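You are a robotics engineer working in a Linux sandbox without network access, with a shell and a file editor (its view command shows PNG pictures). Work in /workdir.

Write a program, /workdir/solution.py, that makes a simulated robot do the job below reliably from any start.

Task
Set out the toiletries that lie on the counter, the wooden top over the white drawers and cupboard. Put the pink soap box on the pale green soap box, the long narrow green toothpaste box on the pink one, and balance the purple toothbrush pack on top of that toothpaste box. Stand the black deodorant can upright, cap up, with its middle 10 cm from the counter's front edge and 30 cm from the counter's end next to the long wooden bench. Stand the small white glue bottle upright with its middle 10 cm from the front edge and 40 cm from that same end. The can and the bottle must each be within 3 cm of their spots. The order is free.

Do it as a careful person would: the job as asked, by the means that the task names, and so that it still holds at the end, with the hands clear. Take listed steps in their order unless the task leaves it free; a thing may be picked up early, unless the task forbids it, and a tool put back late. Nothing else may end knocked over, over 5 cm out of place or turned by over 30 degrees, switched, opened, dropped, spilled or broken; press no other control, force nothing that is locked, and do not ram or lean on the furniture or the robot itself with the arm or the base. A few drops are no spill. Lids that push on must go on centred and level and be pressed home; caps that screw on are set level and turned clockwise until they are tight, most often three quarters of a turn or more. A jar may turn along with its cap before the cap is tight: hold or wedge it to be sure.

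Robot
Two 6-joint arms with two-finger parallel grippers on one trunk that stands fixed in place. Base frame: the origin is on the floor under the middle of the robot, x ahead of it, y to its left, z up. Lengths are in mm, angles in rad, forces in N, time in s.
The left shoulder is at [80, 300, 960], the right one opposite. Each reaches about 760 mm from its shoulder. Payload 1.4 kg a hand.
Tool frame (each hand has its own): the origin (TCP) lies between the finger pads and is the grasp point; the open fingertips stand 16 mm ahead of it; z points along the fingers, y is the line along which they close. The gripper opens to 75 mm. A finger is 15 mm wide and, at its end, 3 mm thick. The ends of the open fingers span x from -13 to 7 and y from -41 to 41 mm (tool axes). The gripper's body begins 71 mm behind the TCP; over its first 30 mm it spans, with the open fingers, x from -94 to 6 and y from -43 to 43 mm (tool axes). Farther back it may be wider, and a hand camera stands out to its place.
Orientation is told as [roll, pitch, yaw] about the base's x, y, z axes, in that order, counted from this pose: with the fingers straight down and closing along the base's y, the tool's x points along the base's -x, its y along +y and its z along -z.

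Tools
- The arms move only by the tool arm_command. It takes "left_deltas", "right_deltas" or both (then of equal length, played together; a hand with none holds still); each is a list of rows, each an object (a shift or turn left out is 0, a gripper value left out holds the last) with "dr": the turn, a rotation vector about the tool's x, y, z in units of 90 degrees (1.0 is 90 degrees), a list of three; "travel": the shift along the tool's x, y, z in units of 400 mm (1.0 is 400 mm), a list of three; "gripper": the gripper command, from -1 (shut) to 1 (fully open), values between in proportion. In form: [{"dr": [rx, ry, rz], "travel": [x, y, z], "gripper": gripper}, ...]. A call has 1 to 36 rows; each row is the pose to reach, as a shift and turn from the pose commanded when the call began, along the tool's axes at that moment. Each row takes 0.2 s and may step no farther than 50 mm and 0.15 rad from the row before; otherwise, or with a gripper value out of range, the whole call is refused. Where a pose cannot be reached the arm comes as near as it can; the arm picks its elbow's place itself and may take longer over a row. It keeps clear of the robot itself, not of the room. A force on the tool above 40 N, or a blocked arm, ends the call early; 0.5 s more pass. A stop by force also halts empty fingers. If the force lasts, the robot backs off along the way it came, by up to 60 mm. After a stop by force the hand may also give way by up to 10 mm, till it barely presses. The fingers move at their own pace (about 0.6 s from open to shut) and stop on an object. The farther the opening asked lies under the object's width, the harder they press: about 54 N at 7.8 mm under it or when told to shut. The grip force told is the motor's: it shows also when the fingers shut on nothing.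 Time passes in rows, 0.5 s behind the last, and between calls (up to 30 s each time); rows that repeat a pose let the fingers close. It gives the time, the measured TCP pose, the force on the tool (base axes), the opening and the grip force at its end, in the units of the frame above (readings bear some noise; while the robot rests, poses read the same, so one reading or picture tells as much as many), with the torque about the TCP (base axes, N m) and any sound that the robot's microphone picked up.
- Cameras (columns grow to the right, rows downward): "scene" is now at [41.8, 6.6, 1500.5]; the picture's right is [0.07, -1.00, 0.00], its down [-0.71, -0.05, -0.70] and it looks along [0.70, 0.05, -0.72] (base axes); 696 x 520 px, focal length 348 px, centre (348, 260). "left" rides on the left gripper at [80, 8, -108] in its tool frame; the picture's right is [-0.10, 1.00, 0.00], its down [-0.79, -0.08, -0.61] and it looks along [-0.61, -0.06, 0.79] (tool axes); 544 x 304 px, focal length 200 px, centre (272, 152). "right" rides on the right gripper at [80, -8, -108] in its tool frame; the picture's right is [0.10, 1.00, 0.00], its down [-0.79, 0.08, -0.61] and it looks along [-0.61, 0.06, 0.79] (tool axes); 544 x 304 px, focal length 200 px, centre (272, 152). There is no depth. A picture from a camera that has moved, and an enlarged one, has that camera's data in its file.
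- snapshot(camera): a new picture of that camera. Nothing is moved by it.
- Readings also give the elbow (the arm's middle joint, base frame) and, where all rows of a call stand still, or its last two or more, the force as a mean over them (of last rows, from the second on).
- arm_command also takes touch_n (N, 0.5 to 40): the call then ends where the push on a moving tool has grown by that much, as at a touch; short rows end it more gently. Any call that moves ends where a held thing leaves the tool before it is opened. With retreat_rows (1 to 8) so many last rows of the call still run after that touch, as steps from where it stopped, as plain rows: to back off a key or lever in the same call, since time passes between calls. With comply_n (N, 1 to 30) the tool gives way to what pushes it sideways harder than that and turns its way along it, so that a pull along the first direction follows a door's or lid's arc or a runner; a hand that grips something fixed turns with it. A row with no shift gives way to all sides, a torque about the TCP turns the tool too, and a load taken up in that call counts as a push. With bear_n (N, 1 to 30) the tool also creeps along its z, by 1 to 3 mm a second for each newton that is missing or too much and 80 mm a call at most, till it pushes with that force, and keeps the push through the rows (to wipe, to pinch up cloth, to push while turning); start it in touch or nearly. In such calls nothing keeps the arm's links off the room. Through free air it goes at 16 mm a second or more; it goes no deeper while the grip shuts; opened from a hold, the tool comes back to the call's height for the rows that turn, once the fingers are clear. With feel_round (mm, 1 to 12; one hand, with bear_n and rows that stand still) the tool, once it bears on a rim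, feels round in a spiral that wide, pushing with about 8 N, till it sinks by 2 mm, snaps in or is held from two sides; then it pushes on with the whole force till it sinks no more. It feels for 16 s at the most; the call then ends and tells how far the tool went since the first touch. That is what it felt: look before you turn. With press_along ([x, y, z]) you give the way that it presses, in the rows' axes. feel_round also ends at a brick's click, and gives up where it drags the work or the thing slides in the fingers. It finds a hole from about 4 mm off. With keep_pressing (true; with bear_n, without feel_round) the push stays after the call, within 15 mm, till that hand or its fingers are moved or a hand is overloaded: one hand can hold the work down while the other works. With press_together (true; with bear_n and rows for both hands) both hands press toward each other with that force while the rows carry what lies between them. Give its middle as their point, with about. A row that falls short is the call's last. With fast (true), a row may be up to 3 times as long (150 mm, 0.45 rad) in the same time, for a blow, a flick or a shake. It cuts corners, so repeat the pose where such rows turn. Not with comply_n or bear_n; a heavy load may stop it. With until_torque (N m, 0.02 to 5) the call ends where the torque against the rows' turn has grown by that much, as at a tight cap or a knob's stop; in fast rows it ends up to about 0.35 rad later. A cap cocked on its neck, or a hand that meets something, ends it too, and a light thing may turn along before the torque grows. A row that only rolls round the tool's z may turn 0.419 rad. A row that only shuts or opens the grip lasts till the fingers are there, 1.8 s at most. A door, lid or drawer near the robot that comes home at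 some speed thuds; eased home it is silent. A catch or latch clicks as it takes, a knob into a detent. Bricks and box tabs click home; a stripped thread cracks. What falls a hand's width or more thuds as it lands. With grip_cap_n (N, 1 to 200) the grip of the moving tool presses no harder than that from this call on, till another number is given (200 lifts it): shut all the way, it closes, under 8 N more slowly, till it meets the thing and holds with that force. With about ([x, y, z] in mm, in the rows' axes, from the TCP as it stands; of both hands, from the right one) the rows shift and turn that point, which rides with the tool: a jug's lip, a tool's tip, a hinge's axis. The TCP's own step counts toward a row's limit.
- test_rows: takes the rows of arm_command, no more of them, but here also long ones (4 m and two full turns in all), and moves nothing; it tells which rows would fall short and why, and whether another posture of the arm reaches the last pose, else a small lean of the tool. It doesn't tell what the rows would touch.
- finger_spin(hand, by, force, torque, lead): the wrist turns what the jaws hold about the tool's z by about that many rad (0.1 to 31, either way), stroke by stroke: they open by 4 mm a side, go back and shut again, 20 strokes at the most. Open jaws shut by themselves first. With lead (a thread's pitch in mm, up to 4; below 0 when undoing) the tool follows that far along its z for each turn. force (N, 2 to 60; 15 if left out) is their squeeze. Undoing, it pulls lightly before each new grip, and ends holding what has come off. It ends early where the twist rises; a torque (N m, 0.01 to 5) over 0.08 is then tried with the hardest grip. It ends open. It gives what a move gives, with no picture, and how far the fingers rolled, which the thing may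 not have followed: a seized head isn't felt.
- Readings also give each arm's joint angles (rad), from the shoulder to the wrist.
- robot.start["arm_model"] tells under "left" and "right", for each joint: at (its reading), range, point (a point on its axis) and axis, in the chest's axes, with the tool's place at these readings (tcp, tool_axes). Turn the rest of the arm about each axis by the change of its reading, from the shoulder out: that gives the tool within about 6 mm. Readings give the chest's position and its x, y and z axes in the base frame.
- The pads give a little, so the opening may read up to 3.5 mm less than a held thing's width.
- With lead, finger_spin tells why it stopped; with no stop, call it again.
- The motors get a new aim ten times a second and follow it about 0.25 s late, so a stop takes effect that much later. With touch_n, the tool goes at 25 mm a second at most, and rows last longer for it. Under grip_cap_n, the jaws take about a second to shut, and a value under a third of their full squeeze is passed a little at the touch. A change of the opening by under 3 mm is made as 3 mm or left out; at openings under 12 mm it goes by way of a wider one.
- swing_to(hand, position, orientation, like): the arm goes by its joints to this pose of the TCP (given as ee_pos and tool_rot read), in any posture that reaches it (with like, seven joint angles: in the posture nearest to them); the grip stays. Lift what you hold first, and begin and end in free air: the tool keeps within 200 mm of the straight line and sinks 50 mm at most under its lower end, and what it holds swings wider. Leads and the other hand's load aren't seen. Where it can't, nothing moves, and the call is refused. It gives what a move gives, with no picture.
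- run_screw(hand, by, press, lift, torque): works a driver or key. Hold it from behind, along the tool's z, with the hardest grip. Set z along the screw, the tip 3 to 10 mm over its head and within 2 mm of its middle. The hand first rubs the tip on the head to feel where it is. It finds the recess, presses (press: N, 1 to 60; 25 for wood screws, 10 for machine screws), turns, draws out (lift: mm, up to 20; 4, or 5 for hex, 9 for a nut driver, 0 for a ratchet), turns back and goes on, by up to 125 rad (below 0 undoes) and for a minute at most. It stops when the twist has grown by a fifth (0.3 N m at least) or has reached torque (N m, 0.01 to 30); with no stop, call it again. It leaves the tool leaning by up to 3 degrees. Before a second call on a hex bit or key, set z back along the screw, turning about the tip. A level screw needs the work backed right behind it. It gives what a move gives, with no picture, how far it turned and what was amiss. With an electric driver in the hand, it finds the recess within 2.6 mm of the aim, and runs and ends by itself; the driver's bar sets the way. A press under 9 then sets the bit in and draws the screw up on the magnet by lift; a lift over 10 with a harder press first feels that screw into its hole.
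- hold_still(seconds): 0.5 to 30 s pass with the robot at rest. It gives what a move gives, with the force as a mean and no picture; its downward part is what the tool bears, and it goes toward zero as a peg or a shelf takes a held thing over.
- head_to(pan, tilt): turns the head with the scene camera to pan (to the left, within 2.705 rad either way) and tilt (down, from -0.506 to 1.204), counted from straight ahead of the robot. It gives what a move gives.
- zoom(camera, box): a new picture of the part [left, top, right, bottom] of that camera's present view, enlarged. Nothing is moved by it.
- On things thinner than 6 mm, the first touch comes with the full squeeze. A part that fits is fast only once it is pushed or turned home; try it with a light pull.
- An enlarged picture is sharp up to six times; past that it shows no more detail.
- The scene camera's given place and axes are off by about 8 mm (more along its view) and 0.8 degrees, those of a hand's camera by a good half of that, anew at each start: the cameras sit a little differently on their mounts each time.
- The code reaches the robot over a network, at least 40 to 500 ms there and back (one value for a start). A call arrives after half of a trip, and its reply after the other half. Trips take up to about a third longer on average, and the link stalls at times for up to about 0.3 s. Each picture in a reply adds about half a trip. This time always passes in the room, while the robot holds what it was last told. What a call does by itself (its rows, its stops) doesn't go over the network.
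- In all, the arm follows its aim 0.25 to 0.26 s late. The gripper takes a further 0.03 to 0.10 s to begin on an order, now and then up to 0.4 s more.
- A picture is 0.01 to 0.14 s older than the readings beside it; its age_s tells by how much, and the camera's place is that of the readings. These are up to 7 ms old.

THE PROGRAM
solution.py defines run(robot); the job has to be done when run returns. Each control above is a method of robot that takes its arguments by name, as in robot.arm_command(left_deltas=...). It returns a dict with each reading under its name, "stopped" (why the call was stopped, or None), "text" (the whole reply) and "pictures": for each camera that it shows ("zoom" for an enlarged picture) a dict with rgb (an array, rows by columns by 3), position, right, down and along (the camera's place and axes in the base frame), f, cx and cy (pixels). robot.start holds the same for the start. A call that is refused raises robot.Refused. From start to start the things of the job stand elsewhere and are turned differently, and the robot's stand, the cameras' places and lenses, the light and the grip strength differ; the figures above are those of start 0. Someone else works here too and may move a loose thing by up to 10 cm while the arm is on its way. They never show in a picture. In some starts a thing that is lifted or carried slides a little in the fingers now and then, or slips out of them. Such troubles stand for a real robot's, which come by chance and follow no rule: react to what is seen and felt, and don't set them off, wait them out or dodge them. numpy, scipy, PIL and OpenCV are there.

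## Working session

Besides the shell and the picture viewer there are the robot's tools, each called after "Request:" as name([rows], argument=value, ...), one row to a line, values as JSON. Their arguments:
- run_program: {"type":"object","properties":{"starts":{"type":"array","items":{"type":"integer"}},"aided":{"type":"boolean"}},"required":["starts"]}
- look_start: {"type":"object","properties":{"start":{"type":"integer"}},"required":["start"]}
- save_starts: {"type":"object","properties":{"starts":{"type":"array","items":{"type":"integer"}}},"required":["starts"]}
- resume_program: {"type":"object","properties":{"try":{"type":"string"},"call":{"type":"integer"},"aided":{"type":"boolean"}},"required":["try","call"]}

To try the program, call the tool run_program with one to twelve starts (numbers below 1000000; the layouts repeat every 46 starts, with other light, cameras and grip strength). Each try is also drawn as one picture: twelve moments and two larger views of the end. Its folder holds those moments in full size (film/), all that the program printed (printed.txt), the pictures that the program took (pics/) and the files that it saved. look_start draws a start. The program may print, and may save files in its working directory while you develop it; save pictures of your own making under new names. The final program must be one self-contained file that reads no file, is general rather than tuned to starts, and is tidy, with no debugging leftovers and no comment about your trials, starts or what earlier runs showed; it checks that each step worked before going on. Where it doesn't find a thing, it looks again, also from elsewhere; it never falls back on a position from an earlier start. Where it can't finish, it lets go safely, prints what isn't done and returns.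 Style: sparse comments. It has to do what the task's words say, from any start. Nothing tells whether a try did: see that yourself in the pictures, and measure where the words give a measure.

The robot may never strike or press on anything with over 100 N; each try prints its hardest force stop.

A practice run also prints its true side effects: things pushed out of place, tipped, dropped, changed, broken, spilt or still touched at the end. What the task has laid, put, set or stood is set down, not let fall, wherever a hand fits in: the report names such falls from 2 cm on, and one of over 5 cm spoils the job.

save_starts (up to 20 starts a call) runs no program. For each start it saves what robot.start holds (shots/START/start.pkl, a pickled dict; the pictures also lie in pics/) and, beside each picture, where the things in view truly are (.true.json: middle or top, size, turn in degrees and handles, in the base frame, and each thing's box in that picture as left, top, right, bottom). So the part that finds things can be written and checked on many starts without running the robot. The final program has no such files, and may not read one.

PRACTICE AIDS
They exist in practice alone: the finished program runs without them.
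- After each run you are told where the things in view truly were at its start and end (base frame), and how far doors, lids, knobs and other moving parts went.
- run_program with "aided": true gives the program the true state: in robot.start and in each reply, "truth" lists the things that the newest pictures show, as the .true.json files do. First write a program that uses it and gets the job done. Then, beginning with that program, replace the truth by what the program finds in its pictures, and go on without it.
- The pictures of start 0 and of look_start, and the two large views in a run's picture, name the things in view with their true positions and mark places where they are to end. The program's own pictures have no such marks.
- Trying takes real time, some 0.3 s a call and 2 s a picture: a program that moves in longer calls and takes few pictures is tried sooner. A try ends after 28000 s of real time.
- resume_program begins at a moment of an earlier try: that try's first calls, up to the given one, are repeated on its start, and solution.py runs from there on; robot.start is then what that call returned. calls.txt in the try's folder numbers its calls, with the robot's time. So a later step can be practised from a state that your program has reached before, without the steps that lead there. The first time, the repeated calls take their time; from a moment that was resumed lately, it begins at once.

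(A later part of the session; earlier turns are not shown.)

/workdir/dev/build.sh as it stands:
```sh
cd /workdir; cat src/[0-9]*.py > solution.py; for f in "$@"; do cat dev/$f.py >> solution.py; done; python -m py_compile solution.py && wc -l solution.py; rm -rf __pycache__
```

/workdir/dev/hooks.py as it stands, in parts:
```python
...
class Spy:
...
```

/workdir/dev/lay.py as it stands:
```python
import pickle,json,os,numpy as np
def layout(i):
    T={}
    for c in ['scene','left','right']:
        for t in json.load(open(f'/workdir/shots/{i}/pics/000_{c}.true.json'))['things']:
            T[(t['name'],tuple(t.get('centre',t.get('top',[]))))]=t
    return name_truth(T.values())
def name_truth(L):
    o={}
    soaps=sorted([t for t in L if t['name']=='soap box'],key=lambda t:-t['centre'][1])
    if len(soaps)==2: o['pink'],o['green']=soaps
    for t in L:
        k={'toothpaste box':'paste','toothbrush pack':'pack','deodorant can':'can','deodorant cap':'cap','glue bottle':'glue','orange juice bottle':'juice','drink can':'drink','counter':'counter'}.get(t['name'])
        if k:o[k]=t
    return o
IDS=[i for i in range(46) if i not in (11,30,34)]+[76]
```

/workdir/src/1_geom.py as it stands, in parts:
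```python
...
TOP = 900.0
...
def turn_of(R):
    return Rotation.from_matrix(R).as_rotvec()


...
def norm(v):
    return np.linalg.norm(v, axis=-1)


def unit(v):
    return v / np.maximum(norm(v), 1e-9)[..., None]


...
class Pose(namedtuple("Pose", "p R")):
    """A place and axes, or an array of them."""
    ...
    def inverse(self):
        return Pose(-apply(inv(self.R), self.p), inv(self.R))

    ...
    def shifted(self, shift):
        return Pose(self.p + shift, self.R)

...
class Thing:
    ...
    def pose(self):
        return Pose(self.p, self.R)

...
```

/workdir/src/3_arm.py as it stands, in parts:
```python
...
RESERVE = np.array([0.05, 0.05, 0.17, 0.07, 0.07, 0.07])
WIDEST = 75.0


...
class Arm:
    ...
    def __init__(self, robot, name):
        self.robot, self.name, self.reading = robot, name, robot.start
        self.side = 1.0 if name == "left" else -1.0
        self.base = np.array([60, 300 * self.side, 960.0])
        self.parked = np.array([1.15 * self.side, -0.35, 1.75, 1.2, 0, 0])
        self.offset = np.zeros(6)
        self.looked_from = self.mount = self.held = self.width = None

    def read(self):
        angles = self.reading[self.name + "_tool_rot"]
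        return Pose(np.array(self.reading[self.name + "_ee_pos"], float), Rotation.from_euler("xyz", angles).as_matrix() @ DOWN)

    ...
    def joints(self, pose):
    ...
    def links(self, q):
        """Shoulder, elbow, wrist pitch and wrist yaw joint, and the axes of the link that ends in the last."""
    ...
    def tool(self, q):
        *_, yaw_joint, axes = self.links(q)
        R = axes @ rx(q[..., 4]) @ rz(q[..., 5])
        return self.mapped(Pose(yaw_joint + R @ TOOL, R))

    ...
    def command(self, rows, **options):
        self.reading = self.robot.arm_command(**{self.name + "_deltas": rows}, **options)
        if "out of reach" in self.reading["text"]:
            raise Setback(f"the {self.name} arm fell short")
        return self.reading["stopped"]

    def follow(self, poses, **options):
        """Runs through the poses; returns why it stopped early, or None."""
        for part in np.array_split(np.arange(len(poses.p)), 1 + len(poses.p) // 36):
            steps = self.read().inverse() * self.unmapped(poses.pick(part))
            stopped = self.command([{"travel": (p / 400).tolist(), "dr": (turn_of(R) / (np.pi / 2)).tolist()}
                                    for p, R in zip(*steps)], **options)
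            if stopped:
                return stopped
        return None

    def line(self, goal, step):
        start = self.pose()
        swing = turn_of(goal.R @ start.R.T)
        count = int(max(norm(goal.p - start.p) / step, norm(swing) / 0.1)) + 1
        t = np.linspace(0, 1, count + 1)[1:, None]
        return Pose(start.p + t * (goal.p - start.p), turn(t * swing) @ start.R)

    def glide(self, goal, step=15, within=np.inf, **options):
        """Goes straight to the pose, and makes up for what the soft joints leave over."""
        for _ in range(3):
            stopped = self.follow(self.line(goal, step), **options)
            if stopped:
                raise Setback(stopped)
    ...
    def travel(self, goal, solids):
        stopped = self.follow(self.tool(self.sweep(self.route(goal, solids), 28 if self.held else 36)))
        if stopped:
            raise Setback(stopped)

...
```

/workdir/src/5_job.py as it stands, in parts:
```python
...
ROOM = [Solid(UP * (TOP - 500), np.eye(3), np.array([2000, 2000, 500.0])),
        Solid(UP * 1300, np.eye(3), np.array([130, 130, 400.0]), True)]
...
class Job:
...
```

```bash
cd /workdir && cat src/5_job.py dev/hooks.py
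```

```text
# ----------------------------------------------------------------- the job

# What each thing goes on, or how far it stands from the front edge and from the end at the bench.
TARGETS = {"pink": "green", "can": (100, 300), "glue": (100, 400), "paste": "pink", "pack": "paste"}
WORDS = {"pink": "pink soap box", "green": "green soap box", "paste": "toothpaste box", "pack": "toothbrush pack",
         "can": "deodorant can", "glue": "glue bottle", "juice": "juice bottle", "drink": "drink can"}
SQUEEZE = {"pink": 20, "green": 20, "paste": 20, "pack": 15, "can": 40, "glue": 15}
HEAD_AIMS = ((0.15, 0.85), (0.0, 0.75), (0.35, 0.95), (-0.2, 0.9))
ROOM = [Solid(UP * (TOP - 500), np.eye(3), np.array([2000, 2000, 500.0])),
        Solid(UP * 1300, np.eye(3), np.array([130, 130, 400.0]), True)]
ROUNDS = 30


class Job:
    def __init__(self, robot):
        self.robot = robot
        self.arms = [Arm(robot, "left"), Arm(robot, "right")]
        self.models, self.things = make_things(), {}
        self.counter = self.head = self.head_fix = None

    def others(self, name=None):
        return [thing for thing in self.things.values() if thing.name != name]

    def solids(self):
        return ROOM + solids_of(self.others())

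    # Seeing

    def close_up(self, points, margin):
        uv = self.head.project(points)
        half = min(((uv.max(0) - uv.min(0) + 2 * margin) / self.head.size).max(), 1.0) * self.head.size / 2
        middle = np.clip((uv.max(0) + uv.min(0)) / 2, half, self.head.size - half)
        box = np.concatenate([middle - half, middle + half]).round().astype(int).tolist()
        view = View(self.robot.zoom(camera="scene", box=box)["pictures"]["zoom"])
        view.pose = self.head.pose
        return view

    def counter_view(self):
        return self.close_up(self.counter.placed(CORNERS * self.counter.half), 14)

    def aim_head(self, pan, tilt):
        """Finds the counter from this pose of the head, and ties the head's camera to it."""
        self.robot.head_to(pan=pan, tilt=tilt)
        head = View(self.robot.snapshot(camera="scene")["pictures"]["scene"])
        earlier = self.head, self.counter
        self.head, (self.counter, _) = head, find_counter(head)
        view = self.counter_view()
        counter, fix = find_counter(view)
        view.pose = fix * view.pose
        if view.support(counter)[0] < 0.75:
            self.head, self.counter = earlier
            return False
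        self.counter = earlier[1] or counter
        head.pose = self.counter.pose() * counter.pose().inverse() * view.pose
        return True

    def inspect(self, thing):
        """The thing's pose from an enlarged picture."""
        view, others = self.close_up(thing.placed(CORNERS * thing.half), 25), self.others(thing.name)
        guesses = [thing]
        if thing.name == "glue" and thing.R[2, 2] > 0.5:
            guesses += [thing.at(thing.p, rz(yaw) @ thing.R) for yaw in np.arange(1, 6) * np.pi / 6]
        fitted = [refit(view, guess, others, 4, 3 / thing.half[:2].max(), 18) for guess in guesses]
        thing = max(fitted, key=lambda guess: view.support(guess, others)[0])
        return cap_first(view, thing, others) if thing.name == "can" else thing

    def missing(self):
        held = [arm.held.name for arm in self.arms if arm.held]
        return [thing for name, thing in self.models.items() if name not in self.things and name not in held]

    def survey(self):
        """Checks the map against the head's picture, and looks for what has left its place."""
        view = self.counter_view()
        view.classify(self.counter)
        for name, thing in sorted(self.things.items(), key=lambda item: -item[1].p[2]):
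            others = self.others(name)
            seen = refit(view, thing, others, 4, 4 / thing.half.max(), 8)
            if view.support(thing, others)[1] < 12:
                continue
            if rating(view, seen, others) < 0.25:
                del self.things[name]
            elif norm(seen.p - thing.p) > 6 or type(thing) is not Bottle:
                self.things[name] = seen
        for name, thing in sorted(self.things.items(), key=lambda item: item[1].p[2]):
            if not any(base.carries(thing) for base in [self.counter, *self.others(name)]):
                del self.things[name]
        found = find_things(view, self.counter, self.missing(), self.others())
        self.things.update(found)
        self.things.update({name: self.inspect(thing) for name, thing in found.items() if name not in BYSTANDERS})

    def find_held(self, arm, view):
        """Follows the held thing's slide in the fingers."""
        if arm.opening() < arm.width - 10:
            name, arm.held = arm.held.name, None
            raise Setback(f"the {WORDS[name]} slipped out")
        fits = [arm.held.at(*(align(view, [arm.held], [], np.zeros(3), np.diag(spread), stages)[0] * arm.held))
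                for spread, stages in (([3, 1, 3, 0.02, 0.05, 0.02], [(10, 500), (4, 0)]),
                                       ([12, 2, 12, 0.04, 0.25, 0.04], [(36, 4000), (8, 200), (4, 0)]))]
        near, far = [view.support(fit)[0] for fit in fits]
        if max(near, far) > 0.45:
            arm.held = fits[int(far > near + 0.05)]
        for hull in arm.held.hulls:
            view.cover(arm.held.placed(hull), 3)

    def look(self, arm):
        """Measures where the hand is in the map, and returns its view there."""
        view, hand = arm.view(), arm.pose()
        if arm.held:
            self.find_held(arm, view)
        marks = [self.counter] + [thing for thing in self.others() if thing.name not in BYSTANDERS]
        blockers = [thing for thing in self.others() if thing.name in BYSTANDERS]
        q = arm.joints(hand)
        for doubt in (1.5 if arm.looked_from is None else min(1.0, 0.15 + norm(q - arm.looked_from) / 2), 1.8):
            view.pose = hand * arm.mount
            spread = doubt * np.diag([8, 8, 6, 0.04, 0.04, 0.04])
            stages = [(int(6 + 28 * doubt), int(3000 * doubt)), (8, 200), (4, 0)]
            seen = align(view, marks, blockers, hand.p, spread, stages)[0].inverse() * hand
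            view.pose = seen * arm.mount
            shares, counts = np.array([view.support(mark, self.others()) for mark in marks]).T
            if shares @ counts > 0.6 * max(counts.sum(), 20):
                arm.offset = np.append(seen.p - arm.read().p, turn_of(seen.R @ arm.read().R.T))
                arm.looked_from = q
                return view
        raise Setback("the hand's camera does not bear the map out")

    def track(self, view, name):
        """The thing as the hand sees it now."""
        thing, others = self.things[name], self.others(name)
        seen = refit(view, thing, others, 3, 2 / thing.half.max(), 10)
        share, count = view.support(seen, others)
        if count >= 12:
            if share < 0.5:
                raise Setback(f"the {WORDS[name]} is no longer where it was")
            self.things[name] = seen
        return self.things[name]

    # Moving

    def withdraw(self, arm):
        if arm.held and arm.opening() < arm.width - 10:
            arm.held = None
        if norm(arm.joints(arm.pose()) - arm.parked) > 0.2:
            if arm.clearance(arm.pose(), self.solids(), arm.opening(), arm.held) < 12:
                arm.glide(backed_off(arm.pose(), 45))
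            arm.travel(arm.parked, self.solids())

    def approach(self, arm, name, pose, opening, last_look):
        """Brings the hand over the pose, which goes with the thing, and returns the pose as last seen."""
        relative = self.things[name].pose().inverse() * pose
        arm.grip(opening, grip_cap_n=SQUEEZE[name])
        arm.travel(arm.joints(backed_off(pose)), self.solids())
        for _ in range(4):
            pose = self.track(self.look(arm), name).pose() * relative
            both = Pose(pose.p[None], pose.R[None])
            if not np.isfinite(ease(arm, both, opening, 0) + crowding(arm, both, opening, solids_of(self.others(name)), 0)):
                raise Setback(f"the {WORDS[name]} cannot be reached that way")
            waiting = backed_off(pose, last_look)
            if norm(arm.pose().p - waiting.p) < 3:
                break
            arm.glide(waiting, within=2)
        return pose

    def fetch(self, name, plan):
        arm, thing = plan.arm, self.things[name]
        pose = self.approach(arm, name, plan.pick, opening_for(thing), 22 if name == "pack" else 38)
        arm.glide(pose, step=6, within=2, touch_n=20)
        thing = self.track(self.look(arm), name)
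        arm.grip(0, grip_cap_n=SQUEEZE[name])
        arm.width = arm.opening()
        if not -7 < arm.width - grip_width(thing) < 13:
            arm.grip(opening_for(thing))
            raise Setback(f"the grip on the {WORDS[name]} is wrong")
        held = arm.pose().inverse() * self.things.pop(name)
        arm.held = squared(thing.at(*held), thing)
        arm.glide(backed_off(arm.pose()), step=10)
        self.find_held(arm, arm.view())

    def goals(self, thing):
        target, others = TARGETS[thing.name], self.others(thing.name)
        if isinstance(target, str):
            return stack_goals(thing, self.things[target], others)
        return spot_goals(thing, self.counter.spot(*target), others)

    def set_down(self, arm, goals, base):
        """Sets the held thing down at one of the goals, which go with the base."""
        name, relative = arm.held.name, base.pose().inverse() * goals.pose
        goal, height = None, 0.75 * HOVER
        for _ in range(6):
            goals = Goals(base.pose() * relative, goals.cost)
            if goal is None:
                goal = plan_place(arm, goals, solids_of(self.others()), 0.5)
                if goal is None:
                    return False
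                chosen = base.pose().inverse() * goal
                arm.travel(arm.joints((goal * arm.held.pose().inverse()).shifted(UP * height)), self.solids())
            view = self.look(arm)
            base = base if base is self.counter else self.track(view, base.name)
            pose = base.pose() * chosen * arm.held.pose().inverse()
            if not np.isfinite(ease(arm, Pose(pose.p[None], pose.R[None]), arm.opening(), 0)):
                goal = None
            elif norm(arm.pose().p - pose.p - UP * 20) < 4:
                break
            else:
                arm.glide(pose.shifted(UP * 20), within=2)
        else:
            raise Setback(f"the {WORDS[name]} does not come to rest over its place")
        arm.follow(arm.line(pose.shifted(-UP * 1.5), 4), touch_n=15)
        left = arm.pose() * arm.held
        if arm.opening() < arm.width - 10 or left.p[2] > (base.pose() * chosen).p[2] + 10:
            raise Setback(f"the {WORDS[name]} has not come down on its place")
        self.things[name] = arm.held.resting(left.p, (base.pose() * chosen).R, base.heights()[1])
        arm.held = None
        arm.grip(opening_for(self.things[name]))
        arm.glide(backed_off(arm.pose()), step=10)
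        return True

    def drag(self, name, plan):
        arm = plan.arm
        pose = self.approach(arm, name, plan.touch, 0, 22)
        arm.glide(pose, step=6)
        down = (-UP @ pose.R).tolist()
        stopped = arm.follow(arm.line(arm.pose().shifted(plan.shift), 8), bear_n=3, press_along=down)
        thing = self.things[name]
        self.things[name] = thing.at(thing.p + (arm.pose().p - pose.p) * [1, 1, 0], thing.R)
        if stopped:
            raise Setback(stopped)
        arm.glide(arm.pose().shifted(UP * 35))

    # Deciding

    def in_place(self, name):
        thing, target = self.things.get(name), TARGETS[name]
        if thing and isinstance(target, str):
            base = self.things.get(target)
            return bool(base) and base.carries(thing) and base.from_middle(thing.p) < 0.55
        return bool(thing) and thing.R[2, 2] > 0.9 and norm((thing.p - self.counter.spot(*target))[:2]) < 24

    def undone(self):
        return [name for name in TARGETS if not self.in_place(name)]

    def best_move(self, thing, goals):
        plans = [plan_move(arm, thing, goals, solids_of(self.others(thing.name))) for arm in self.arms]
        return min(filter(None, plans), key=lambda plan: plan.cost, default=None)

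    def deliver(self, arm):
        name = arm.held.name
        base = self.things.get(TARGETS[name], self.counter)
        if not self.set_down(arm, self.goals(arm.held), base):
            self.set_aside(arm)

    def set_aside(self, arm):
        thing = arm.held.at(*(arm.pose() * arm.held))
        for rest in thing.rests:
            if self.set_down(arm, spare_goals(thing, rest, self.counter, self.others()), self.counter):
                return
        raise Setback(f"there is no place for the {WORDS[thing.name]}")

    def bring(self, name):
        thing = self.things[name]
        goals = self.goals(thing)
        plan = self.best_move(thing, goals)
        if plan:
            self.fetch(name, plan)
            self.deliver(plan.arm)
            return True
        for arm in self.arms:
            for drag in plan_drags(arm, thing, self.counter, self.others(name)):
                plan = self.best_move(thing.at(thing.p + drag.shift, thing.R), goals)
                if plan and plan.cost < 9:
                    self.drag(name, drag)
                    return True
        return False

    def advance(self):
        for arm in self.arms:
            if arm.held:
                return self.deliver(arm)
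        undone = self.undone()
        for name in undone:
            if name in self.things and TARGETS[name] not in undone and self.bring(name):
                return
        raise Setback("no way forward")

    def prepare(self):
        for arm in self.arms:
            hand = arm.pose()
            if hand.p[2] < TOP + 100:
                arm.glide(hand.shifted([-10, 0, TOP + 115 - hand.p[2]]), step=35)
            arm.travel(arm.parked, ROOM)
            arm.find_mount()
        if not any(self.aim_head(*aim) for aim in HEAD_AIMS):
            raise Setback("the counter was not found")

    def work(self):
        self.prepare()
        for _ in range(ROUNDS):
            try:
                for arm in self.arms:
                    self.withdraw(arm)
                self.survey()
                if not self.undone():
                    return
                self.advance()
            except Setback as setback:
                print("Trying again:", setback)


def run(robot):
    job = Job(robot)
    job.work()
    print("Not done:", job.undone())


# ---- dev hooks
import pickle, time, traceback
np.set_printoptions(precision=1, suppress=True, linewidth=200)
LOG = []
T0 = time.time()
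def note(*a):
    print(f"[{len(LOG)}]", *a)
class Spy:
    def __init__(s, robot):
        s.r = robot; s.start = robot.start; s.Refused = robot.Refused; s.truth = None
    def __getattr__(s, n):
        def f(**k):
            r = getattr(s.r, n)(**k)
            LOG.append((n, {a: b for a, b in k.items() if 'deltas' not in a}, {a: b for a, b in r.items() if a != 'pictures'}))
            if r.get('pictures'): s.pic = list(r['pictures'].values())[0]
            if r.get('truth'): s.truth = r['truth']
            if r['stopped']: note('STOP', r['stopped'])
            return r
        return f
def draw(view, things, tag, rgb):
    im = rgb.copy()
    for t in things:
        P, n = view.outline(t, [o for o in things if o.name != 'counter'])
        if not len(P): continue
        ok = view.peaks(P, n, 2) @ [0.3, 1, 1, 1, 0.3] > .2
        for u, g in zip(view.project(P), ok): cv2.circle(im, tuple((u * 16).astype(int)), 14, (0, 255, 0) if g else (255, 0, 0), -1, 16, 4)
    cv2.putText(im, f'{len(LOG)} {tag}', (2, 14), 0, .5, (255, 255, 0))
    cv2.imwrite(f'v{len(LOG):03}_{tag}.jpg', im[..., ::-1])
def wrap(cls, name):
    def deco(g):
        f = getattr(cls, name)
        setattr(cls, name, lambda s, *a, **k: g(f, s, *a, **k))
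    return deco
@wrap(Job, 'look')
def _(f, s, arm):
    o = arm.offset.copy(); views = []; av = arm.view
    arm.view = lambda: views.append(av()) or views[-1]
    try: v = f(s, arm)
    finally:
        del arm.view; v = views[0]; d = (arm.offset - o) * [1, 1, 1, 57, 57, 57]
        sup = ' '.join(f'{t.name}:{a:.2f}/{n}' for t in [s.counter] + s.others() for a, n in [v.support(t, s.others())] if n and t.name not in BYSTANDERS)
        note('look', arm.name[0], 'd', d, sup); draw(v, [s.counter] + s.others(), 'look', s.robot.pic['rgb'])
    return v
@wrap(Job, 'find_held')
def _(f, s, arm, v):
    h = arm.held; free = v.free.copy(); f(s, arm, v); v = copy.copy(v); v.free = free
    note('held', h.name, 'moved', arm.held.p - h.p, np.degrees(turn_of(arm.held.R @ h.R.T)), np.round(v.support(arm.held), 2), 'w', arm.opening()); draw(v, [arm.held], 'held', s.robot.pic['rgb'])
@wrap(Job, 'survey')
def _(f, s):
    old = dict(s.things); views = []; cv = s.counter_view
    s.counter_view = lambda: views.append((cv(), s.robot.pic['rgb'])) or views[-1][0]
    f(s); del s.counter_view; v, rgb = views[0]; draw(v, [s.counter] + s.others(), 'survey', rgb)
    note('survey', ' '.join(f"{n}:{rating(v, t, s.others()):.2f}" + (f"{t.p}" if n not in old else f"{t.p - old[n].p}" if norm(t.p - old[n].p) > 2 else '') for n, t in s.things.items()), 'MISSING' * bool(s.missing()), [t.name for t in s.missing()] or '')
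@wrap(Job, 'fetch')
def _(f, s, name, plan):
    note('FETCH', name, plan.arm.name, f'cost {plan.cost:.1f} tilt {np.degrees(np.arccos(-plan.pick.R[2,2])):.0f} lean {np.degrees(plan.pick.R[2,1]):.0f}', 'q', np.degrees(plan.arm.joints(plan.pick)).astype(int), (s.things[name].pose().inverse() * plan.pick).p); f(s, name, plan)
@wrap(Job, 'drag')
def _(f, s, name, plan):
    note('DRAG', name, plan.arm.name, f'tilt {np.degrees(np.arccos(-plan.touch.R[2,2])):.0f}', 'q', np.degrees(plan.arm.joints(plan.touch)).astype(int), (s.things[name].pose().inverse() * plan.touch).p, plan.shift); f(s, name, plan)
@wrap(Arm, 'follow')
def _(f, s, poses, **k):
    f0 = np.array(s.reading[s.name + '_wrist_force']); r = f(s, poses, **k)
    if k: note('  follow', len(poses.p), {a: b for a, b in k.items() if a != 'press_along'}, 'left', poses.p[-1] - s.pose().p, 'F', f0, np.array(s.reading[s.name + '_wrist_force']))
    return r
@wrap(Arm, 'grip')
def _(f, s, o, **k):
    f(s, o, **k)
    if o == 0: note('  grip', s.opening(), s.reading[s.name + '_gripper_force'])
_run = run
ROUNDS = 12
def run(robot):
    try: _run(Spy(robot))
    except Exception: traceback.print_exc()
    pickle.dump(LOG, open('log.pkl', 'wb'))
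    print('calls', len(LOG), 'real', round(time.time() - T0), '\n' * 3)
```

```bash
cd /workdir && cat dev/x1.py dev/p1.py dev/load.py && ls runs | tail -5
```

```text
def run(robot):
    robot = Spy(robot); job = Job(robot); arm = job.arms[1]
    hand = arm.pose()
    if hand.p[2] < TOP + 100: arm.glide(hand.shifted([-10, 0, TOP + 115 - hand.p[2]]), step=35)
    arm.travel(np.radians([-10, 36, 62, 39, -20, -30]), ROOM)
    def step(dz, n=1, hold=0, **k):
        a = arm.read(); d = a.R.T @ (UP * dz) / 400
        rows = [{"travel": (d * (i + 1) / n).tolist()} for i in range(n)]; t = arm.reading['time_s']
        arm.command(rows + [rows[-1]] * hold, **k)
        print(dz, n, hold, k, arm.read().p - a.p, np.degrees(turn_of(arm.read().R @ a.R.T)), arm.reading['right_wrist_force'], round(arm.reading['time_s'] - t, 1))
    print(arm.read().p)
    step(0, 1, 3); step(30, 3); step(0, 1, 3)
    for i in range(6): step(-4)
    for i in range(5): step(4)
    for i in range(5): step(-4, touch_n=20)
    step(20, 2); step(-20, 4); step(0, 1, 5); step(20, 2); step(-20, 4, touch_n=20); step(0, 1, 5); step(20, 2); step(-20, 10); step(20, 2); step(-20, 1)
exec(open('/workdir/dev/load.py').read())
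class FakeRobot: start={}
def one(i):
    c,W=truth_world(layout(i));th=make_things()
    for k,d in (('juice',(-88,330)),('drink',(-128,430)),('can',(-198,154)),('glue',(-80,100))):
        if k not in W: W[k]=th[k].resting(c.p[:2]-[23,4]+d,rx(-np.pi/2) if k=='can' else np.eye(3),900)
    arms=[Arm(FakeRobot,n) for n in('left','right')];o=[]
    for k,g in (('pink','green'),('can',(100,300)),('glue',(100,400)),('paste','pink'),('pack','paste')):
        others=[t for n,t in W.items() if n!=k];S=[s for t in others for s in t.solids()];t0=time.time()
        G=stack_goals(W[k],W[g],others) if isinstance(g,str) else spot_goals(W[k],c.spot(*g),others)
        P=[p for a in arms for p in [plan_move(a,W[k],G,S)] if p];j=np.argmin(G.cost);goal=G.pose.pick(j)
        if P:
            p=min(P,key=lambda p:p.cost);p.arm.held=W[k].at(*(p.pick.inverse()*W[k]));g2=plan_place(p.arm,G,S,0)
            o.append(f'{k}:{p.arm.name[0]}{p.cost:4.1f} t{np.degrees(np.arccos(-p.pick.R[2,2])):2.0f} l{np.degrees(abs(p.pick.R[2,1])):2.0f} a{np.degrees(np.arccos(min(1,abs(g2.R[:,0]@goal.R[:,0])))) if g2 else -1:2.0f}')
            if g2: goal=g2
        else: o.append(f'{k}:  ------------   ')
        W[k]=W[k].at(*goal)
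    return f'{i:2} '+' | '.join(o)
if __name__=='__main__':
    from multiprocessing import Pool
    with Pool(2) as P: print('\n'.join(P.map(one,IDS)))
import glob,sys,pickle,os,time
sys.path.insert(0,'/workdir/dev')
for _f in sorted(glob.glob('/workdir/src/[0-9]*.py')): exec(compile(open(_f).read(),_f,'exec'))
from data import load,grid,RUNS,name_truth
from lay import layout,IDS
np.set_printoptions(precision=1,suppress=True,linewidth=170)
def truth_world(T):
    th=make_things();W={}
    for k,t in T.items():
        if k not in th: continue
        c=t['centre'];R=rz(np.radians(t['yaw']))
        if k=='can':
            R=rx(-np.pi/2);c=np.array(c)+[0,6,0]
        W[k]=th[k].resting(c,R,900)
    if 'counter' in T: C=np.array(T['counter']['top'],float)
    else: C=np.array(T['can']['centre'])+[198.,-148,0]
    counter=Counter().at([C[0]+23,C[1]+4,900-12.75],np.eye(3))
    return counter,W
007_start2
007_start4
007_start8
009_start13
010_start13
```

```bash
cd /workdir && cat > dev/x2.py <<'E'
def run(robot):
    robot = Spy(robot); job = Job(robot)
    for arm in job.arms:
        hand = arm.pose()
        if hand.p[2] < TOP + 100: arm.glide(hand.shifted([-10, 0, TOP + 115 - hand.p[2]]), step=35)
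        arm.travel(arm.parked, ROOM)
    rng = np.random.default_rng(1)
    def prof(D, top, last, grow):
        s = [last]
        while sum(s) < D: s.append(min(top, s[-1] * grow))
        s = np.array(s[::-1]); return np.cumsum(s) / s.sum()
    P = {'c6': (6, 6, 1), 'c3': (3, 3, 1), 'c1.5': (1.5, 1.5, 1), 'e1x1.5': (12, 1, 1.5), 'e.5x1.4': (10, .5, 1.4), 'e.3x1.25': (6, .3, 1.25)}
    res = {}
    for arm, q in ((job.arms[1], [-10, 26, 72, 39, -20, -30]), (job.arms[0], [-20, 0, 95, 70, 5, 20])):
        arm.travel(np.radians(q), ROOM); home = arm.pose(); print(home.p)
        for k, pr in P.items():
            rng = np.random.default_rng(2)
            for D in (30, 30, 30, 30, 4, 4, 4, 4):
                a = arm.pose(); d = unit(rng.normal(size=3) * [1, 1, 1] + 2 * (home.p - a.p) / 30) * D
                t = prof(D, *pr)[:, None]
                arm.follow(Pose(a.p + t * d, np.tile(a.R, (len(t), 1, 1))))
                e = arm.pose().p - a.p - d
                res.setdefault((arm.name, k, D), []).append((norm(e), e @ d / D, np.degrees(norm(turn_of(arm.pose().R @ a.R.T))), len(t)))
        arm.travel(arm.parked, ROOM)
    for k, v in res.items(): v = np.array(v); print(k, v[:, 0], v[:, 1], v[:, 2], v[0, 3])
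E
sh dev/build.sh hooks x2
```

```text
1384 solution.py
```

Request:
run_program(starts=[13])

```text
start 13: the program ran to its end; ended at 229 s after 104 calls; force stops 0; side effects: none; picture: runs/011_start13/film.png
truly, at the start (base frame, mm): soap box middle [428.0, 64.0, 915.0], turned -20.0 degrees; soap box middle [389.0, -152.0, 915.0], turned -110.0 degrees; toothpaste box middle [497.0, -325.0, 917.0], turned 90.0 degrees; toothbrush pack middle [613.0, -159.0, 907.0], turned 59.0 degrees; deodorant can middle [420.0, 228.0, 924.0], turned 180.0 degrees; counter top [618.0, 80.0, 900.0], turned 90.0 degrees; glue cap middle [536.0, 291.0, 993.0], turned 173.0 degrees; orange juice bottle middle [530.0, 410.0, 1016.0], turned -100.0 degrees; top drawer unit drawer middle [577.0, 380.0, 781.0], slid to 0.0 (shut 0.0, open 475.0); drink can middle [490.0, 510.0, 957.0], turned -100.0 degrees; lid middle [530.0, 410.0, 1129.0], turned -100.0 degrees; second drawer unit drawer middle [577.0, 380.0, 637.0], slid to 0.0 (shut 0.0, open 475.0); right stock cupboard door middle [377.0, -269.0, 511.0], turned to 0.0 degrees (shut 0.0, open 108.0); left stock cupboard door middle [377.0, 29.0, 511.0], turned to 0.0 degrees (shut 0.0, open 108.0)
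truly, at the end (base frame, mm): soap box middle [428.0, 64.0, 915.0], turned -20.0 degrees; soap box middle [389.0, -152.0, 915.0], turned -110.0 degrees; toothpaste box middle [497.0, -325.0, 917.0], turned 90.0 degrees; toothbrush pack middle [613.0, -159.0, 907.0], turned 59.0 degrees; deodorant can middle [420.0, 228.0, 924.0], turned 180.0 degrees; counter top [618.0, 80.0, 900.0], turned 90.0 degrees; glue bottle middle [536.0, 291.0, 944.0], turned 173.0 degrees; drink can middle [490.0, 510.0, 957.0], turned -100.0 degrees; deodorant cap middle [420.0, 278.0, 924.0], turned 180.0 degrees; lid middle [530.0, 410.0, 1129.0], turned -100.0 degrees; orange juice bottle middle [530.0, 410.0, 1016.0], turned -100.0 degrees
truly, parts that move: top drawer unit drawer slides from 0 (shut) to 475 (open) mm: 0 at the start, 0 to 0 on the way, 0 at the end; second drawer unit drawer slides from 0 (shut) to 475 (open) mm: 0 at the start, 0 to 0 on the way, 0 at the end; right stock cupboard door turns from 0 (shut) to 108 (open) degrees: 0 at the start, 0 to 0 on the way, 0 at the end; left stock cupboard door turns from 0 (shut) to 108 (open) degrees: 0 at the start, 0 to 0 on the way, 0 at the end
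[ 579.5 -358.6 1027.5]
[ 330.2  203.2 1016.7]
('right', 'c6', 30) [2.7 8.7 3.2 3.3] [-2.2 -7.3 -3.1 -1.4] [0.5 0.7 0.1 0.4] 5.0
('right', 'c6', 4) [3.1 7.3 3.8 0.4] [-2.7  4.7  2.1 -0.2] [0.2 1.1 0.3 0.2] 1.0
('right', 'c3', 30) [ 1.   9.1  9.4 10. ] [-0.2 -6.4  4.7  8.4] [0.1 1.2 1.3 1.7] 10.0
('right', 'c3', 4) [1.9 7.9 2.5 1. ] [-0.9  4.5  1.2 -0.7] [0.2 1.1 0.3 0.1] 2.0
('right', 'c1.5', 30) [1.  8.9 8.9 8.6] [-0.6 -6.6  4.4  7.1] [0.4 0.9 1.2 1.5] 20.0
('right', 'c1.5', 4) [2.4 6.2 3.9 0.8] [-1.6  3.6  2.1  0.5] [0.2 0.8 0.3 0.2] 3.0
('right', 'e1x1.5', 30) [1.  8.3 7.7 7.8] [ 0.  -6.7  4.1  6.6] [0.5 0.8 1.1 1.6] 7.0
('right', 'e1x1.5', 4) [2.8 5.  2.2 3.1] [-2.6  3.2  1.3  2.7] [0.1 0.7 0.4 0.3] 3.0
('right', 'e.5x1.4', 30) [2.1 8.6 4.7 4.9] [-0.7 -8.1  2.4  2.6] [0.5 0.6 0.4 1.2] 10.0
('right', 'e.5x1.4', 4) [2.7 5.  4.7 1.1] [-1.9  2.5  2.5  0.8] [0.  0.7 0.5 0.1] 5.0
('right', 'e.3x1.25', 30) [1.9 9.4 3.4 3.1] [-0.4 -8.6  1.8  0.7] [0.6 0.6 0.3 1.1] 15.0
('right', 'e.3x1.25', 4) [2.6 6.1 3.2 0.6] [-1.7  2.9  1.6  0.3] [0.1 0.9 0.4 0. ] 7.0
('left', 'c6', 30) [4.2 4.6 5.6 6.7] [-0.4 -4.6 -0.7 -6.1] [0.8 0.5 1.  0.9] 5.0
('left', 'c6', 4) [3.6 2.5 0.4 0.4] [-2.5 -1.1 -0.3  0.1] [0.2 0.4 0.1 0.1] 1.0
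('left', 'c3', 30) [3.7 6.8 2.3 3.9] [-3.3 -6.2  1.4  0.4] [0.7 0.8 0.2 0.9] 10.0
('left', 'c3', 4) [3.3 2.6 1.8 1.4] [-3.1  1.   0.8 -1. ] [0.2 0.5 0.3 0.1] 2.0
('left', 'c1.5', 30) [3.5 7.4 1.1 3.9] [-3.2 -6.8  0.9 -2.1] [0.6 0.7 0.3 1. ] 20.0
('left', 'c1.5', 4) [1.8 2.2 1.1 1.7] [-1.3 -1.1  0.1 -1.6] [0.2 0.3 0.2 0.1] 3.0
('left', 'e1x1.5', 30) [3.7 8.1 1.4 4.9] [-3.6 -7.7  1.3 -3.9] [0.8 0.9 0.3 0.6] 7.0
('left', 'e1x1.5', 4) [3.7 1.6 1.2 1.7] [-1.9 -1.4 -0.4  1.2] [0.2 0.3 0.3 0.2] 3.0
('left', 'e.5x1.4', 30) [3.2 7.8 0.9 3.8] [-3.  -7.2  0.7 -1.2] [0.5 0.7 0.3 1. ] 10.0
('left', 'e.5x1.4', 4) [3.3 2.1 1.5 0.8] [-3.2 -0.6  0.6 -0.3] [0.1 0.4 0.3 0.3] 5.0
('left', 'e.3x1.25', 30) [3.8 7.3 1.8 3.2] [-3.7 -7.2  1.8 -1.5] [0.4 0.5 0.3 0.7] 15.0
('left', 'e.3x1.25', 4) [3.1 2.6 2.2 1.4] [-2.8 -0.7 -0.4 -0.5] [0.  0.4 0.2 0.1] 7.0
```

```bash
cd /workdir && cat > dev/x3.py <<'E'
def run(robot):
    np.set_printoptions(precision=2, suppress=True, linewidth=220)
    robot = Spy(robot); job = Job(robot)
    for arm in job.arms:
        hand = arm.pose()
        if hand.p[2] < TOP + 100: arm.glide(hand.shifted([-10, 0, TOP + 115 - hand.p[2]]), step=35)
        arm.travel(arm.parked, ROOM)
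    arm = job.arms[1]
    arm.travel(np.radians([-10, 16, 72, 49, -20, -30]), ROOM)
    Q = lambda: np.degrees(arm.joints(arm.pose()))
    for j in range(6):
        out = []; other = np.zeros(6)
        for s in [2, 1] + [-.4] * 6 + [.4] * 6 + [-2, -1, 2, -2]:
            q = np.radians(Q()); dq = np.zeros(6); dq[j] = np.radians(s)
            arm.follow(arm.tool(q + dq * np.linspace(0, 1, 4)[1:, None]))
            d = Q() - np.degrees(q); out.append(d[j]); d[j] = 0; other += d
        print(j, np.array(out), 'others', other)
E
sh dev/build.sh hooks x3
```

```text
1376 solution.py
```

Request:
run_program(starts=[13])

```text
start 13: the program ran to its end; ended at 150 s after 113 calls; force stops 0; side effects: none; picture: runs/012_start13/film.png
truly, at the start (base frame, mm): soap box middle [428.0, 64.0, 915.0], turned -20.0 degrees; soap box middle [389.0, -152.0, 915.0], turned -110.0 degrees; toothpaste box middle [497.0, -325.0, 917.0], turned 90.0 degrees; toothbrush pack middle [613.0, -159.0, 907.0], turned 59.0 degrees; deodorant can middle [420.0, 228.0, 924.0], turned 180.0 degrees; counter top [618.0, 80.0, 900.0], turned 90.0 degrees; glue cap middle [536.0, 291.0, 993.0], turned 173.0 degrees; orange juice bottle middle [530.0, 410.0, 1016.0], turned -100.0 degrees; top drawer unit drawer middle [577.0, 380.0, 781.0], slid to 0.0 (shut 0.0, open 475.0); drink can middle [490.0, 510.0, 957.0], turned -100.0 degrees; lid middle [530.0, 410.0, 1129.0], turned -100.0 degrees; second drawer unit drawer middle [577.0, 380.0, 637.0], slid to 0.0 (shut 0.0, open 475.0); right stock cupboard door middle [377.0, -269.0, 511.0], turned to 0.0 degrees (shut 0.0, open 108.0); left stock cupboard door middle [377.0, 29.0, 511.0], turned to 0.0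 degrees (shut 0.0, open 108.0)
truly, at the end (base frame, mm): soap box middle [428.0, 64.0, 915.0], turned -20.0 degrees; soap box middle [389.0, -152.0, 915.0], turned -110.0 degrees; toothpaste box middle [497.0, -325.0, 917.0], turned 90.0 degrees; toothbrush pack middle [613.0, -159.0, 907.0], turned 59.0 degrees; deodorant can middle [420.0, 228.0, 924.0], turned 180.0 degrees; counter top [618.0, 80.0, 900.0], turned 90.0 degrees; glue bottle middle [536.0, 291.0, 944.0], turned 173.0 degrees; drink can middle [490.0, 510.0, 957.0], turned -100.0 degrees; deodorant cap middle [420.0, 278.0, 924.0], turned 180.0 degrees; lid middle [530.0, 410.0, 1129.0], turned -100.0 degrees; orange juice bottle middle [530.0, 410.0, 1016.0], turned -100.0 degrees
truly, parts that move: top drawer unit drawer slides from 0 (shut) to 475 (open) mm: 0 at the start, 0 to 0 on the way, 0 at the end; second drawer unit drawer slides from 0 (shut) to 475 (open) mm: 0 at the start, 0 to 0 on the way, 0 at the end; right stock cupboard door turns from 0 (shut) to 108 (open) degrees: 0 at the start, 0 to 0 on the way, 0 at the end; left stock cupboard door turns from 0 (shut) to 108 (open) degrees: 0 at the start, 0 to 0 on the way, 0 at the end
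0 [ 1.82  1.11 -0.16 -0.28 -0.48 -0.36 -0.36 -0.36  0.18  0.11  0.63  0.22  0.38  0.5  -1.7  -1.23  1.81 -1.7 ] others [ 0.   -0.01  0.4  -0.24 -0.17 -0.44]
1 [ 1.29  0.96  0.15  0.09 -0.09 -0.16 -0.33 -0.66  0.02  0.02  0.11 -0.04  0.45  0.44 -0.29 -1.29  0.64 -0.37] others [-0.07  0.    0.04 -0.04 -0.06  0.19]
2 [ 1.6   1.2  -0.24 -0.36  0.01 -0.22 -0.84 -0.64  0.43  0.37  0.5   0.23  0.19  0.85 -1.94 -1.11  1.95 -1.52] others [-0.02 -0.8   0.   -0.12 -0.02 -0.03]
3 [ 1.57  1.    0.02 -0.36 -0.14 -0.58 -0.18 -0.53 -0.01  0.13  0.82  0.01  0.21  0.9  -1.18 -1.26  1.03 -0.9 ] others [ 0.01 -0.01 -0.65  0.   -0.18  0.07]
4 [ 1.66  1.02  0.13 -0.17 -0.51  0.05 -0.54 -0.47 -0.03  0.3   0.36  0.01  0.6   0.45 -1.32 -0.9   1.22 -1.14] others [-0.02 -0.07  0.32 -0.33  0.   -0.  ]
5 [ 1.96  0.75 -0.07  0.09 -0.48 -0.34 -0.73 -0.19  0.03  0.05  0.45  0.53  0.48  0.41 -1.68 -0.74  1.24 -1.58] others [ 0.02 -0.03  0.15 -0.2  -0.39  0.  ]
```

```bash
cd /workdir && cat > dev/x3.py <<'E'
def run(robot):
    np.set_printoptions(precision=2, suppress=True, linewidth=220)
    robot = Spy(robot); job = Job(robot)
    for arm in job.arms:
        hand = arm.pose()
        if hand.p[2] < TOP + 100: arm.glide(hand.shifted([-10, 0, TOP + 115 - hand.p[2]]), step=35)
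        arm.travel(arm.parked, ROOM)
    for arm in job.arms:
      for q0 in (np.degrees(arm.parked), [-10, 0, 92, 69, -20, -30], [-10, 30, 56, 45, 10, 30]):
        arm.travel(np.radians(q0), ROOM)
        Q = lambda: np.degrees(arm.joints(arm.pose()))
        out = []
        for s in [3, -3, 3, -3, 3]:
            q = np.radians(Q()); dq = np.radians(s) * np.array([1, -1, 1, 1, 1, 1])
            arm.follow(arm.tool(q + dq * np.linspace(0, 1, 6)[1:, None]))
            out.append((np.degrees(dq) - (Q() - np.degrees(q))) * np.sign(dq))
        print(arm.name[0], np.mean(out[1:], 0), np.std(out[1:], 0))
      arm.travel(arm.parked, ROOM)
E
sh dev/build.sh hooks x3
```

```text
1377 solution.py
```

Request:
run_program(starts=[13,1,2])

```text
start 13: the program ran to its end; ended at 82 s after 42 calls; force stops 0; side effects: none; picture: runs/013_start13/film.png
truly, at the start (base frame, mm): soap box middle [428.0, 64.0, 915.0], turned -20.0 degrees; soap box middle [389.0, -152.0, 915.0], turned -110.0 degrees; toothpaste box middle [497.0, -325.0, 917.0], turned 90.0 degrees; toothbrush pack middle [613.0, -159.0, 907.0], turned 59.0 degrees; deodorant can middle [420.0, 228.0, 924.0], turned 180.0 degrees; counter top [618.0, 80.0, 900.0], turned 90.0 degrees; glue cap middle [536.0, 291.0, 993.0], turned 173.0 degrees; orange juice bottle middle [530.0, 410.0, 1016.0], turned -100.0 degrees; top drawer unit drawer middle [577.0, 380.0, 781.0], slid to 0.0 (shut 0.0, open 475.0); drink can middle [490.0, 510.0, 957.0], turned -100.0 degrees; lid middle [530.0, 410.0, 1129.0], turned -100.0 degrees; second drawer unit drawer middle [577.0, 380.0, 637.0], slid to 0.0 (shut 0.0, open 475.0); right stock cupboard door middle [377.0, -269.0, 511.0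], turned to 0.0 degrees (shut 0.0, open 108.0); left stock cupboard door middle [377.0, 29.0, 511.0], turned to 0.0 degrees (shut 0.0, open 108.0)
truly, at the end (base frame, mm): soap box middle [428.0, 64.0, 915.0], turned -20.0 degrees; soap box middle [389.0, -152.0, 915.0], turned -110.0 degrees; toothpaste box middle [497.0, -325.0, 917.0], turned 90.0 degrees; toothbrush pack middle [613.0, -159.0, 907.0], turned 59.0 degrees; deodorant can middle [420.0, 228.0, 924.0], turned 180.0 degrees; counter top [618.0, 80.0, 900.0], turned 90.0 degrees; glue bottle middle [536.0, 291.0, 944.0], turned 173.0 degrees; drink can middle [490.0, 510.0, 957.0], turned -100.0 degrees; lid middle [530.0, 410.0, 1129.0], turned -98.0 degrees; deodorant cap middle [420.0, 278.0, 924.0], turned 180.0 degrees; orange juice bottle middle [530.0, 410.0, 1016.0], turned -98.0 degrees
truly, parts that move: top drawer unit drawer slides from 0 (shut) to 475 (open) mm: 0 at the start, 0 to 0 on the way, 0 at the end; second drawer unit drawer slides from 0 (shut) to 475 (open) mm: 0 at the start, 0 to 0 on the way, 0 at the end; right stock cupboard door turns from 0 (shut) to 108 (open) degrees: 0 at the start, 0 to 0 on the way, 0 at the end; left stock cupboard door turns from 0 (shut) to 108 (open) degrees: 0 at the start, 0 to 0 on the way, 0 at the end
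l [0.67 0.12 0.59 0.81 0.55 0.54] [0.2  0.21 0.33 0.27 0.14 0.3 ]
l [0.57 0.82 0.75 0.83 0.86 0.46] [0.1  0.06 0.02 0.11 0.12 0.17]
l [0.57 1.1  0.21 0.75 0.75 0.5 ] [0.08 0.29 0.44 0.22 0.18 0.17]
r [0.52 0.33 0.62 0.95 0.72 0.66] [0.28 0.08 0.12 0.23 0.24 0.24]
r [0.5  0.98 0.95 0.49 0.88 0.89] [0.18 0.16 0.18 0.15 0.12 0.24]
r [0.38 1.2  0.06 1.09 0.66 0.81] [0.09 0.33 0.49 0.31 0.15 0.09]

start 1: the program ran to its end; ended at 79 s after 42 calls; force stops 0; side effects: none; picture: runs/013_start1/film.png
truly, at the start (base frame, mm): soap box middle [457.0, 60.0, 915.0], turned -154.0 degrees; soap box middle [489.0, -106.0, 915.0], turned -81.0 degrees; toothpaste box middle [507.0, -308.0, 917.0], turned -68.0 degrees; toothbrush pack middle [716.0, -249.0, 907.0], turned -51.0 degrees; deodorant can middle [470.0, 278.0, 924.0], turned 180.0 degrees; counter top [668.0, 130.0, 900.0], turned 90.0 degrees; glue bottle middle [573.0, 226.0, 944.0], turned -97.0 degrees; deodorant cap middle [470.0, 328.0, 924.0], turned 180.0 degrees; glue cap middle [573.0, 226.0, 993.0], turned -97.0 degrees; orange juice bottle middle [580.0, 460.0, 1016.0], turned -100.0 degrees; drink can middle [540.0, 560.0, 957.0], turned -100.0 degrees; top drawer unit drawer middle [627.0, 430.0, 781.0], slid to 0.0 (shut 0.0, open 475.0); right stock cupboard door middle [427.0, -219.0, 511.0], turned to 0.0 degrees (shut 0.0, open 108.0); lid middle [580.0, 460.0, 1129.0], turned -100.0 degrees; second drawer unit drawer middle [627.0, 430.0, 637.0], slid to 0.0 (shut 0.0, open 475.0)
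truly, at the end (base frame, mm): soap box middle [457.0, 60.0, 915.0], turned -154.0 degrees; soap box middle [489.0, -106.0, 915.0], turned -81.0 degrees; toothpaste box middle [507.0, -308.0, 917.0], turned -68.0 degrees; toothbrush pack middle [716.0, -249.0, 907.0], turned -51.0 degrees; deodorant can middle [470.0, 278.0, 924.0], turned 180.0 degrees; counter top [668.0, 130.0, 900.0], turned 90.0 degrees; glue bottle middle [573.0, 226.0, 944.0], turned -97.0 degrees; deodorant cap middle [470.0, 328.0, 924.0], turned 180.0 degrees; drink can middle [540.0, 560.0, 957.0], turned -100.0 degrees; lid middle [580.0, 460.0, 1129.0], turned -100.0 degrees; orange juice bottle middle [580.0, 460.0, 1016.0], turned -100.0 degrees
truly, parts that move: top drawer unit drawer slides from 0 (shut) to 475 (open) mm: 0 at the start, 0 to 0 on the way, 0 at the end; right stock cupboard door turns from 0 (shut) to 108 (open) degrees: 0 at the start, 0 to 0 on the way, 0 at the end; second drawer unit drawer slides from 0 (shut) to 475 (open) mm: 0 at the start, 0 to 0 on the way, 0 at the end
l [0.26 0.41 0.7  1.11 0.56 0.56] [0.34 0.06 0.1  0.19 0.32 0.22]
l [0.35 0.67 0.56 0.92 0.83 0.25] [0.23 0.04 0.11 0.21 0.16 0.23]
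l [0.39 1.27 0.02 0.89 0.74 0.99] [0.15 0.2  0.16 0.23 0.17 0.11]
r [0.57 0.46 0.75 1.04 0.84 0.63] [0.14 0.21 0.23 0.25 0.21 0.17]
r [0.72 0.72 0.88 0.45 0.97 0.84] [0.13 0.07 0.46 0.16 0.11 0.21]
r [0.49 0.98 0.02 1.44 0.81 0.82] [0.07 0.22 0.34 0.27 0.07 0.14]

start 2: the program ran to its end; ended at 91 s after 42 calls; force stops 0; side effects: none; picture: runs/013_start2/film.png
truly, at the start (base frame, mm): soap box middle [495.0, -30.0, 915.0], turned -169.0 degrees; soap box middle [521.0, -161.0, 915.0], turned -158.0 degrees; toothpaste box middle [558.0, -288.0, 917.0], turned 21.0 degrees; toothbrush pack middle [732.0, -244.0, 907.0], turned -60.0 degrees; deodorant can middle [520.0, 228.0, 924.0], turned 180.0 degrees; glue bottle middle [662.0, 80.0, 944.0], turned -50.0 degrees; deodorant cap middle [520.0, 278.0, 924.0], turned 180.0 degrees; orange juice bottle middle [630.0, 410.0, 1016.0], turned -100.0 degrees; drink can middle [590.0, 510.0, 957.0], turned -100.0 degrees; top drawer unit drawer middle [677.0, 380.0, 781.0], slid to 0.0 (shut 0.0, open 475.0); lid middle [630.0, 410.0, 1129.0], turned -100.0 degrees; glue cap middle [662.0, 80.0, 993.0], turned -50.0 degrees; second drawer unit drawer middle [677.0, 380.0, 637.0], slid to 0.0 (shut 0.0, open 475.0); right stock cupboard door middle [477.0, -269.0, 511.0], turned to 0.0 degrees (shut 0.0, open 108.0)
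truly, at the end (base frame, mm): soap box middle [495.0, -30.0, 915.0], turned -169.0 degrees; soap box middle [521.0, -161.0, 915.0], turned -158.0 degrees; toothpaste box middle [558.0, -288.0, 917.0], turned 21.0 degrees; toothbrush pack middle [732.0, -244.0, 907.0], turned -60.0 degrees; deodorant can middle [520.0, 228.0, 924.0], turned 180.0 degrees; glue bottle middle [662.0, 80.0, 944.0], turned -50.0 degrees; drink can middle [590.0, 510.0, 957.0], turned -100.0 degrees
truly, parts that move: top drawer unit drawer slides from 0 (shut) to 475 (open) mm: 0 at the start, 0 to 0 on the way, 0 at the end; second drawer unit drawer slides from 0 (shut) to 475 (open) mm: 0 at the start, 0 to 0 on the way, 0 at the end; right stock cupboard door turns from 0 (shut) to 108 (open) degrees: 0 at the start, 0 to 0 on the way, 0 at the end
l [0.38 0.34 0.79 0.45 0.64 0.18] [0.16 0.31 0.4  0.3  0.21 0.16]
l [0.5  0.71 0.62 0.68 0.74 0.39] [0.06 0.07 0.32 0.39 0.04 0.04]
l [ 0.65  1.09 -0.26  1.14  1.01  0.69] [0.13 0.14 0.06 0.27 0.12 0.12]
r [0.92 0.49 0.77 0.84 1.11 0.84] [0.22 0.28 0.39 0.22 0.16 0.15]
r [0.49 0.75 0.56 0.83 0.71 0.39] [0.11 0.2  0.22 0.12 0.17 0.03]
r [0.45 1.54 0.94 0.46 0.58 0.67] [0.1  0.33 0.6  0.49 0.23 0.16]
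```

```bash
cd /workdir && python - <<'E'
import re
s=open('src/3_arm.py').read()
s=s.replace('''WIDEST = 75.0
''','''PLAY = np.radians([0.25, 0.4, 0.3, 0.42, 0.39, 0.31])
WIDEST = 75.0
''')
s=s.replace('''        self.offset = np.zeros(6)
''','''        self.offset, self.lead = np.zeros(6), np.zeros(6)
''')
old=s[s.index('    def follow('):s.index('    def line(')]
new='''    def follow(self, poses, **options):
        """Runs through the poses; returns why it stopped early, or None.

        Friction makes each joint trail its aim, so the aim leads in the way that the joint goes.
        """
        path = self.joints(poses)
        for part in np.array_split(path, 1 + len(path) // 36):
            q = self.joints(self.pose())
            aims = [q + self.lead]
            for change, goal in zip(np.diff([q, *part], axis=0), part):
                play = PLAY * [1, norm((self.links(goal)[2] - self.base)[:2]) / 270, 1, 1, 1, 1]
                self.lead = np.clip(self.lead + 4 * change, -play, play)
                aims.append(goal + self.lead)
            steps = self.tool(aims[0]).inverse() * self.tool(np.array(aims[1:]))
            stopped = self.command([{"travel": (p / 400).tolist(), "dr": (turn_of(R) / (np.pi / 2)).tolist()}
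                                    for p, R in zip(*steps)], **options)
            self.lead = np.clip(aims[-1] - self.joints(self.pose()), -play, play)
            if stopped:
                return stopped
        return None

'''
s=s.replace(old,new)
open('src/3_arm.py','w').write(s)
s=open('dev/x2.py').read()
s=s.replace("P = {'c6': (6, 6, 1), 'c3': (3, 3, 1), 'c1.5': (1.5, 1.5, 1), 'e1x1.5': (12, 1, 1.5), 'e.5x1.4': (10, .5, 1.4), 'e.3x1.25': (6, .3, 1.25)}","P = {'c15': (15, 15, 1), 'c6': (6, 6, 1), 'c2': (2, 2, 1), 'e1x1.5': (12, 1, 1.5), 'e.3x1.25': (6, .3, 1.25)}")
open('dev/x2.py','w').write(s)
E
sh dev/build.sh hooks x2
```

```text
1396 solution.py
```

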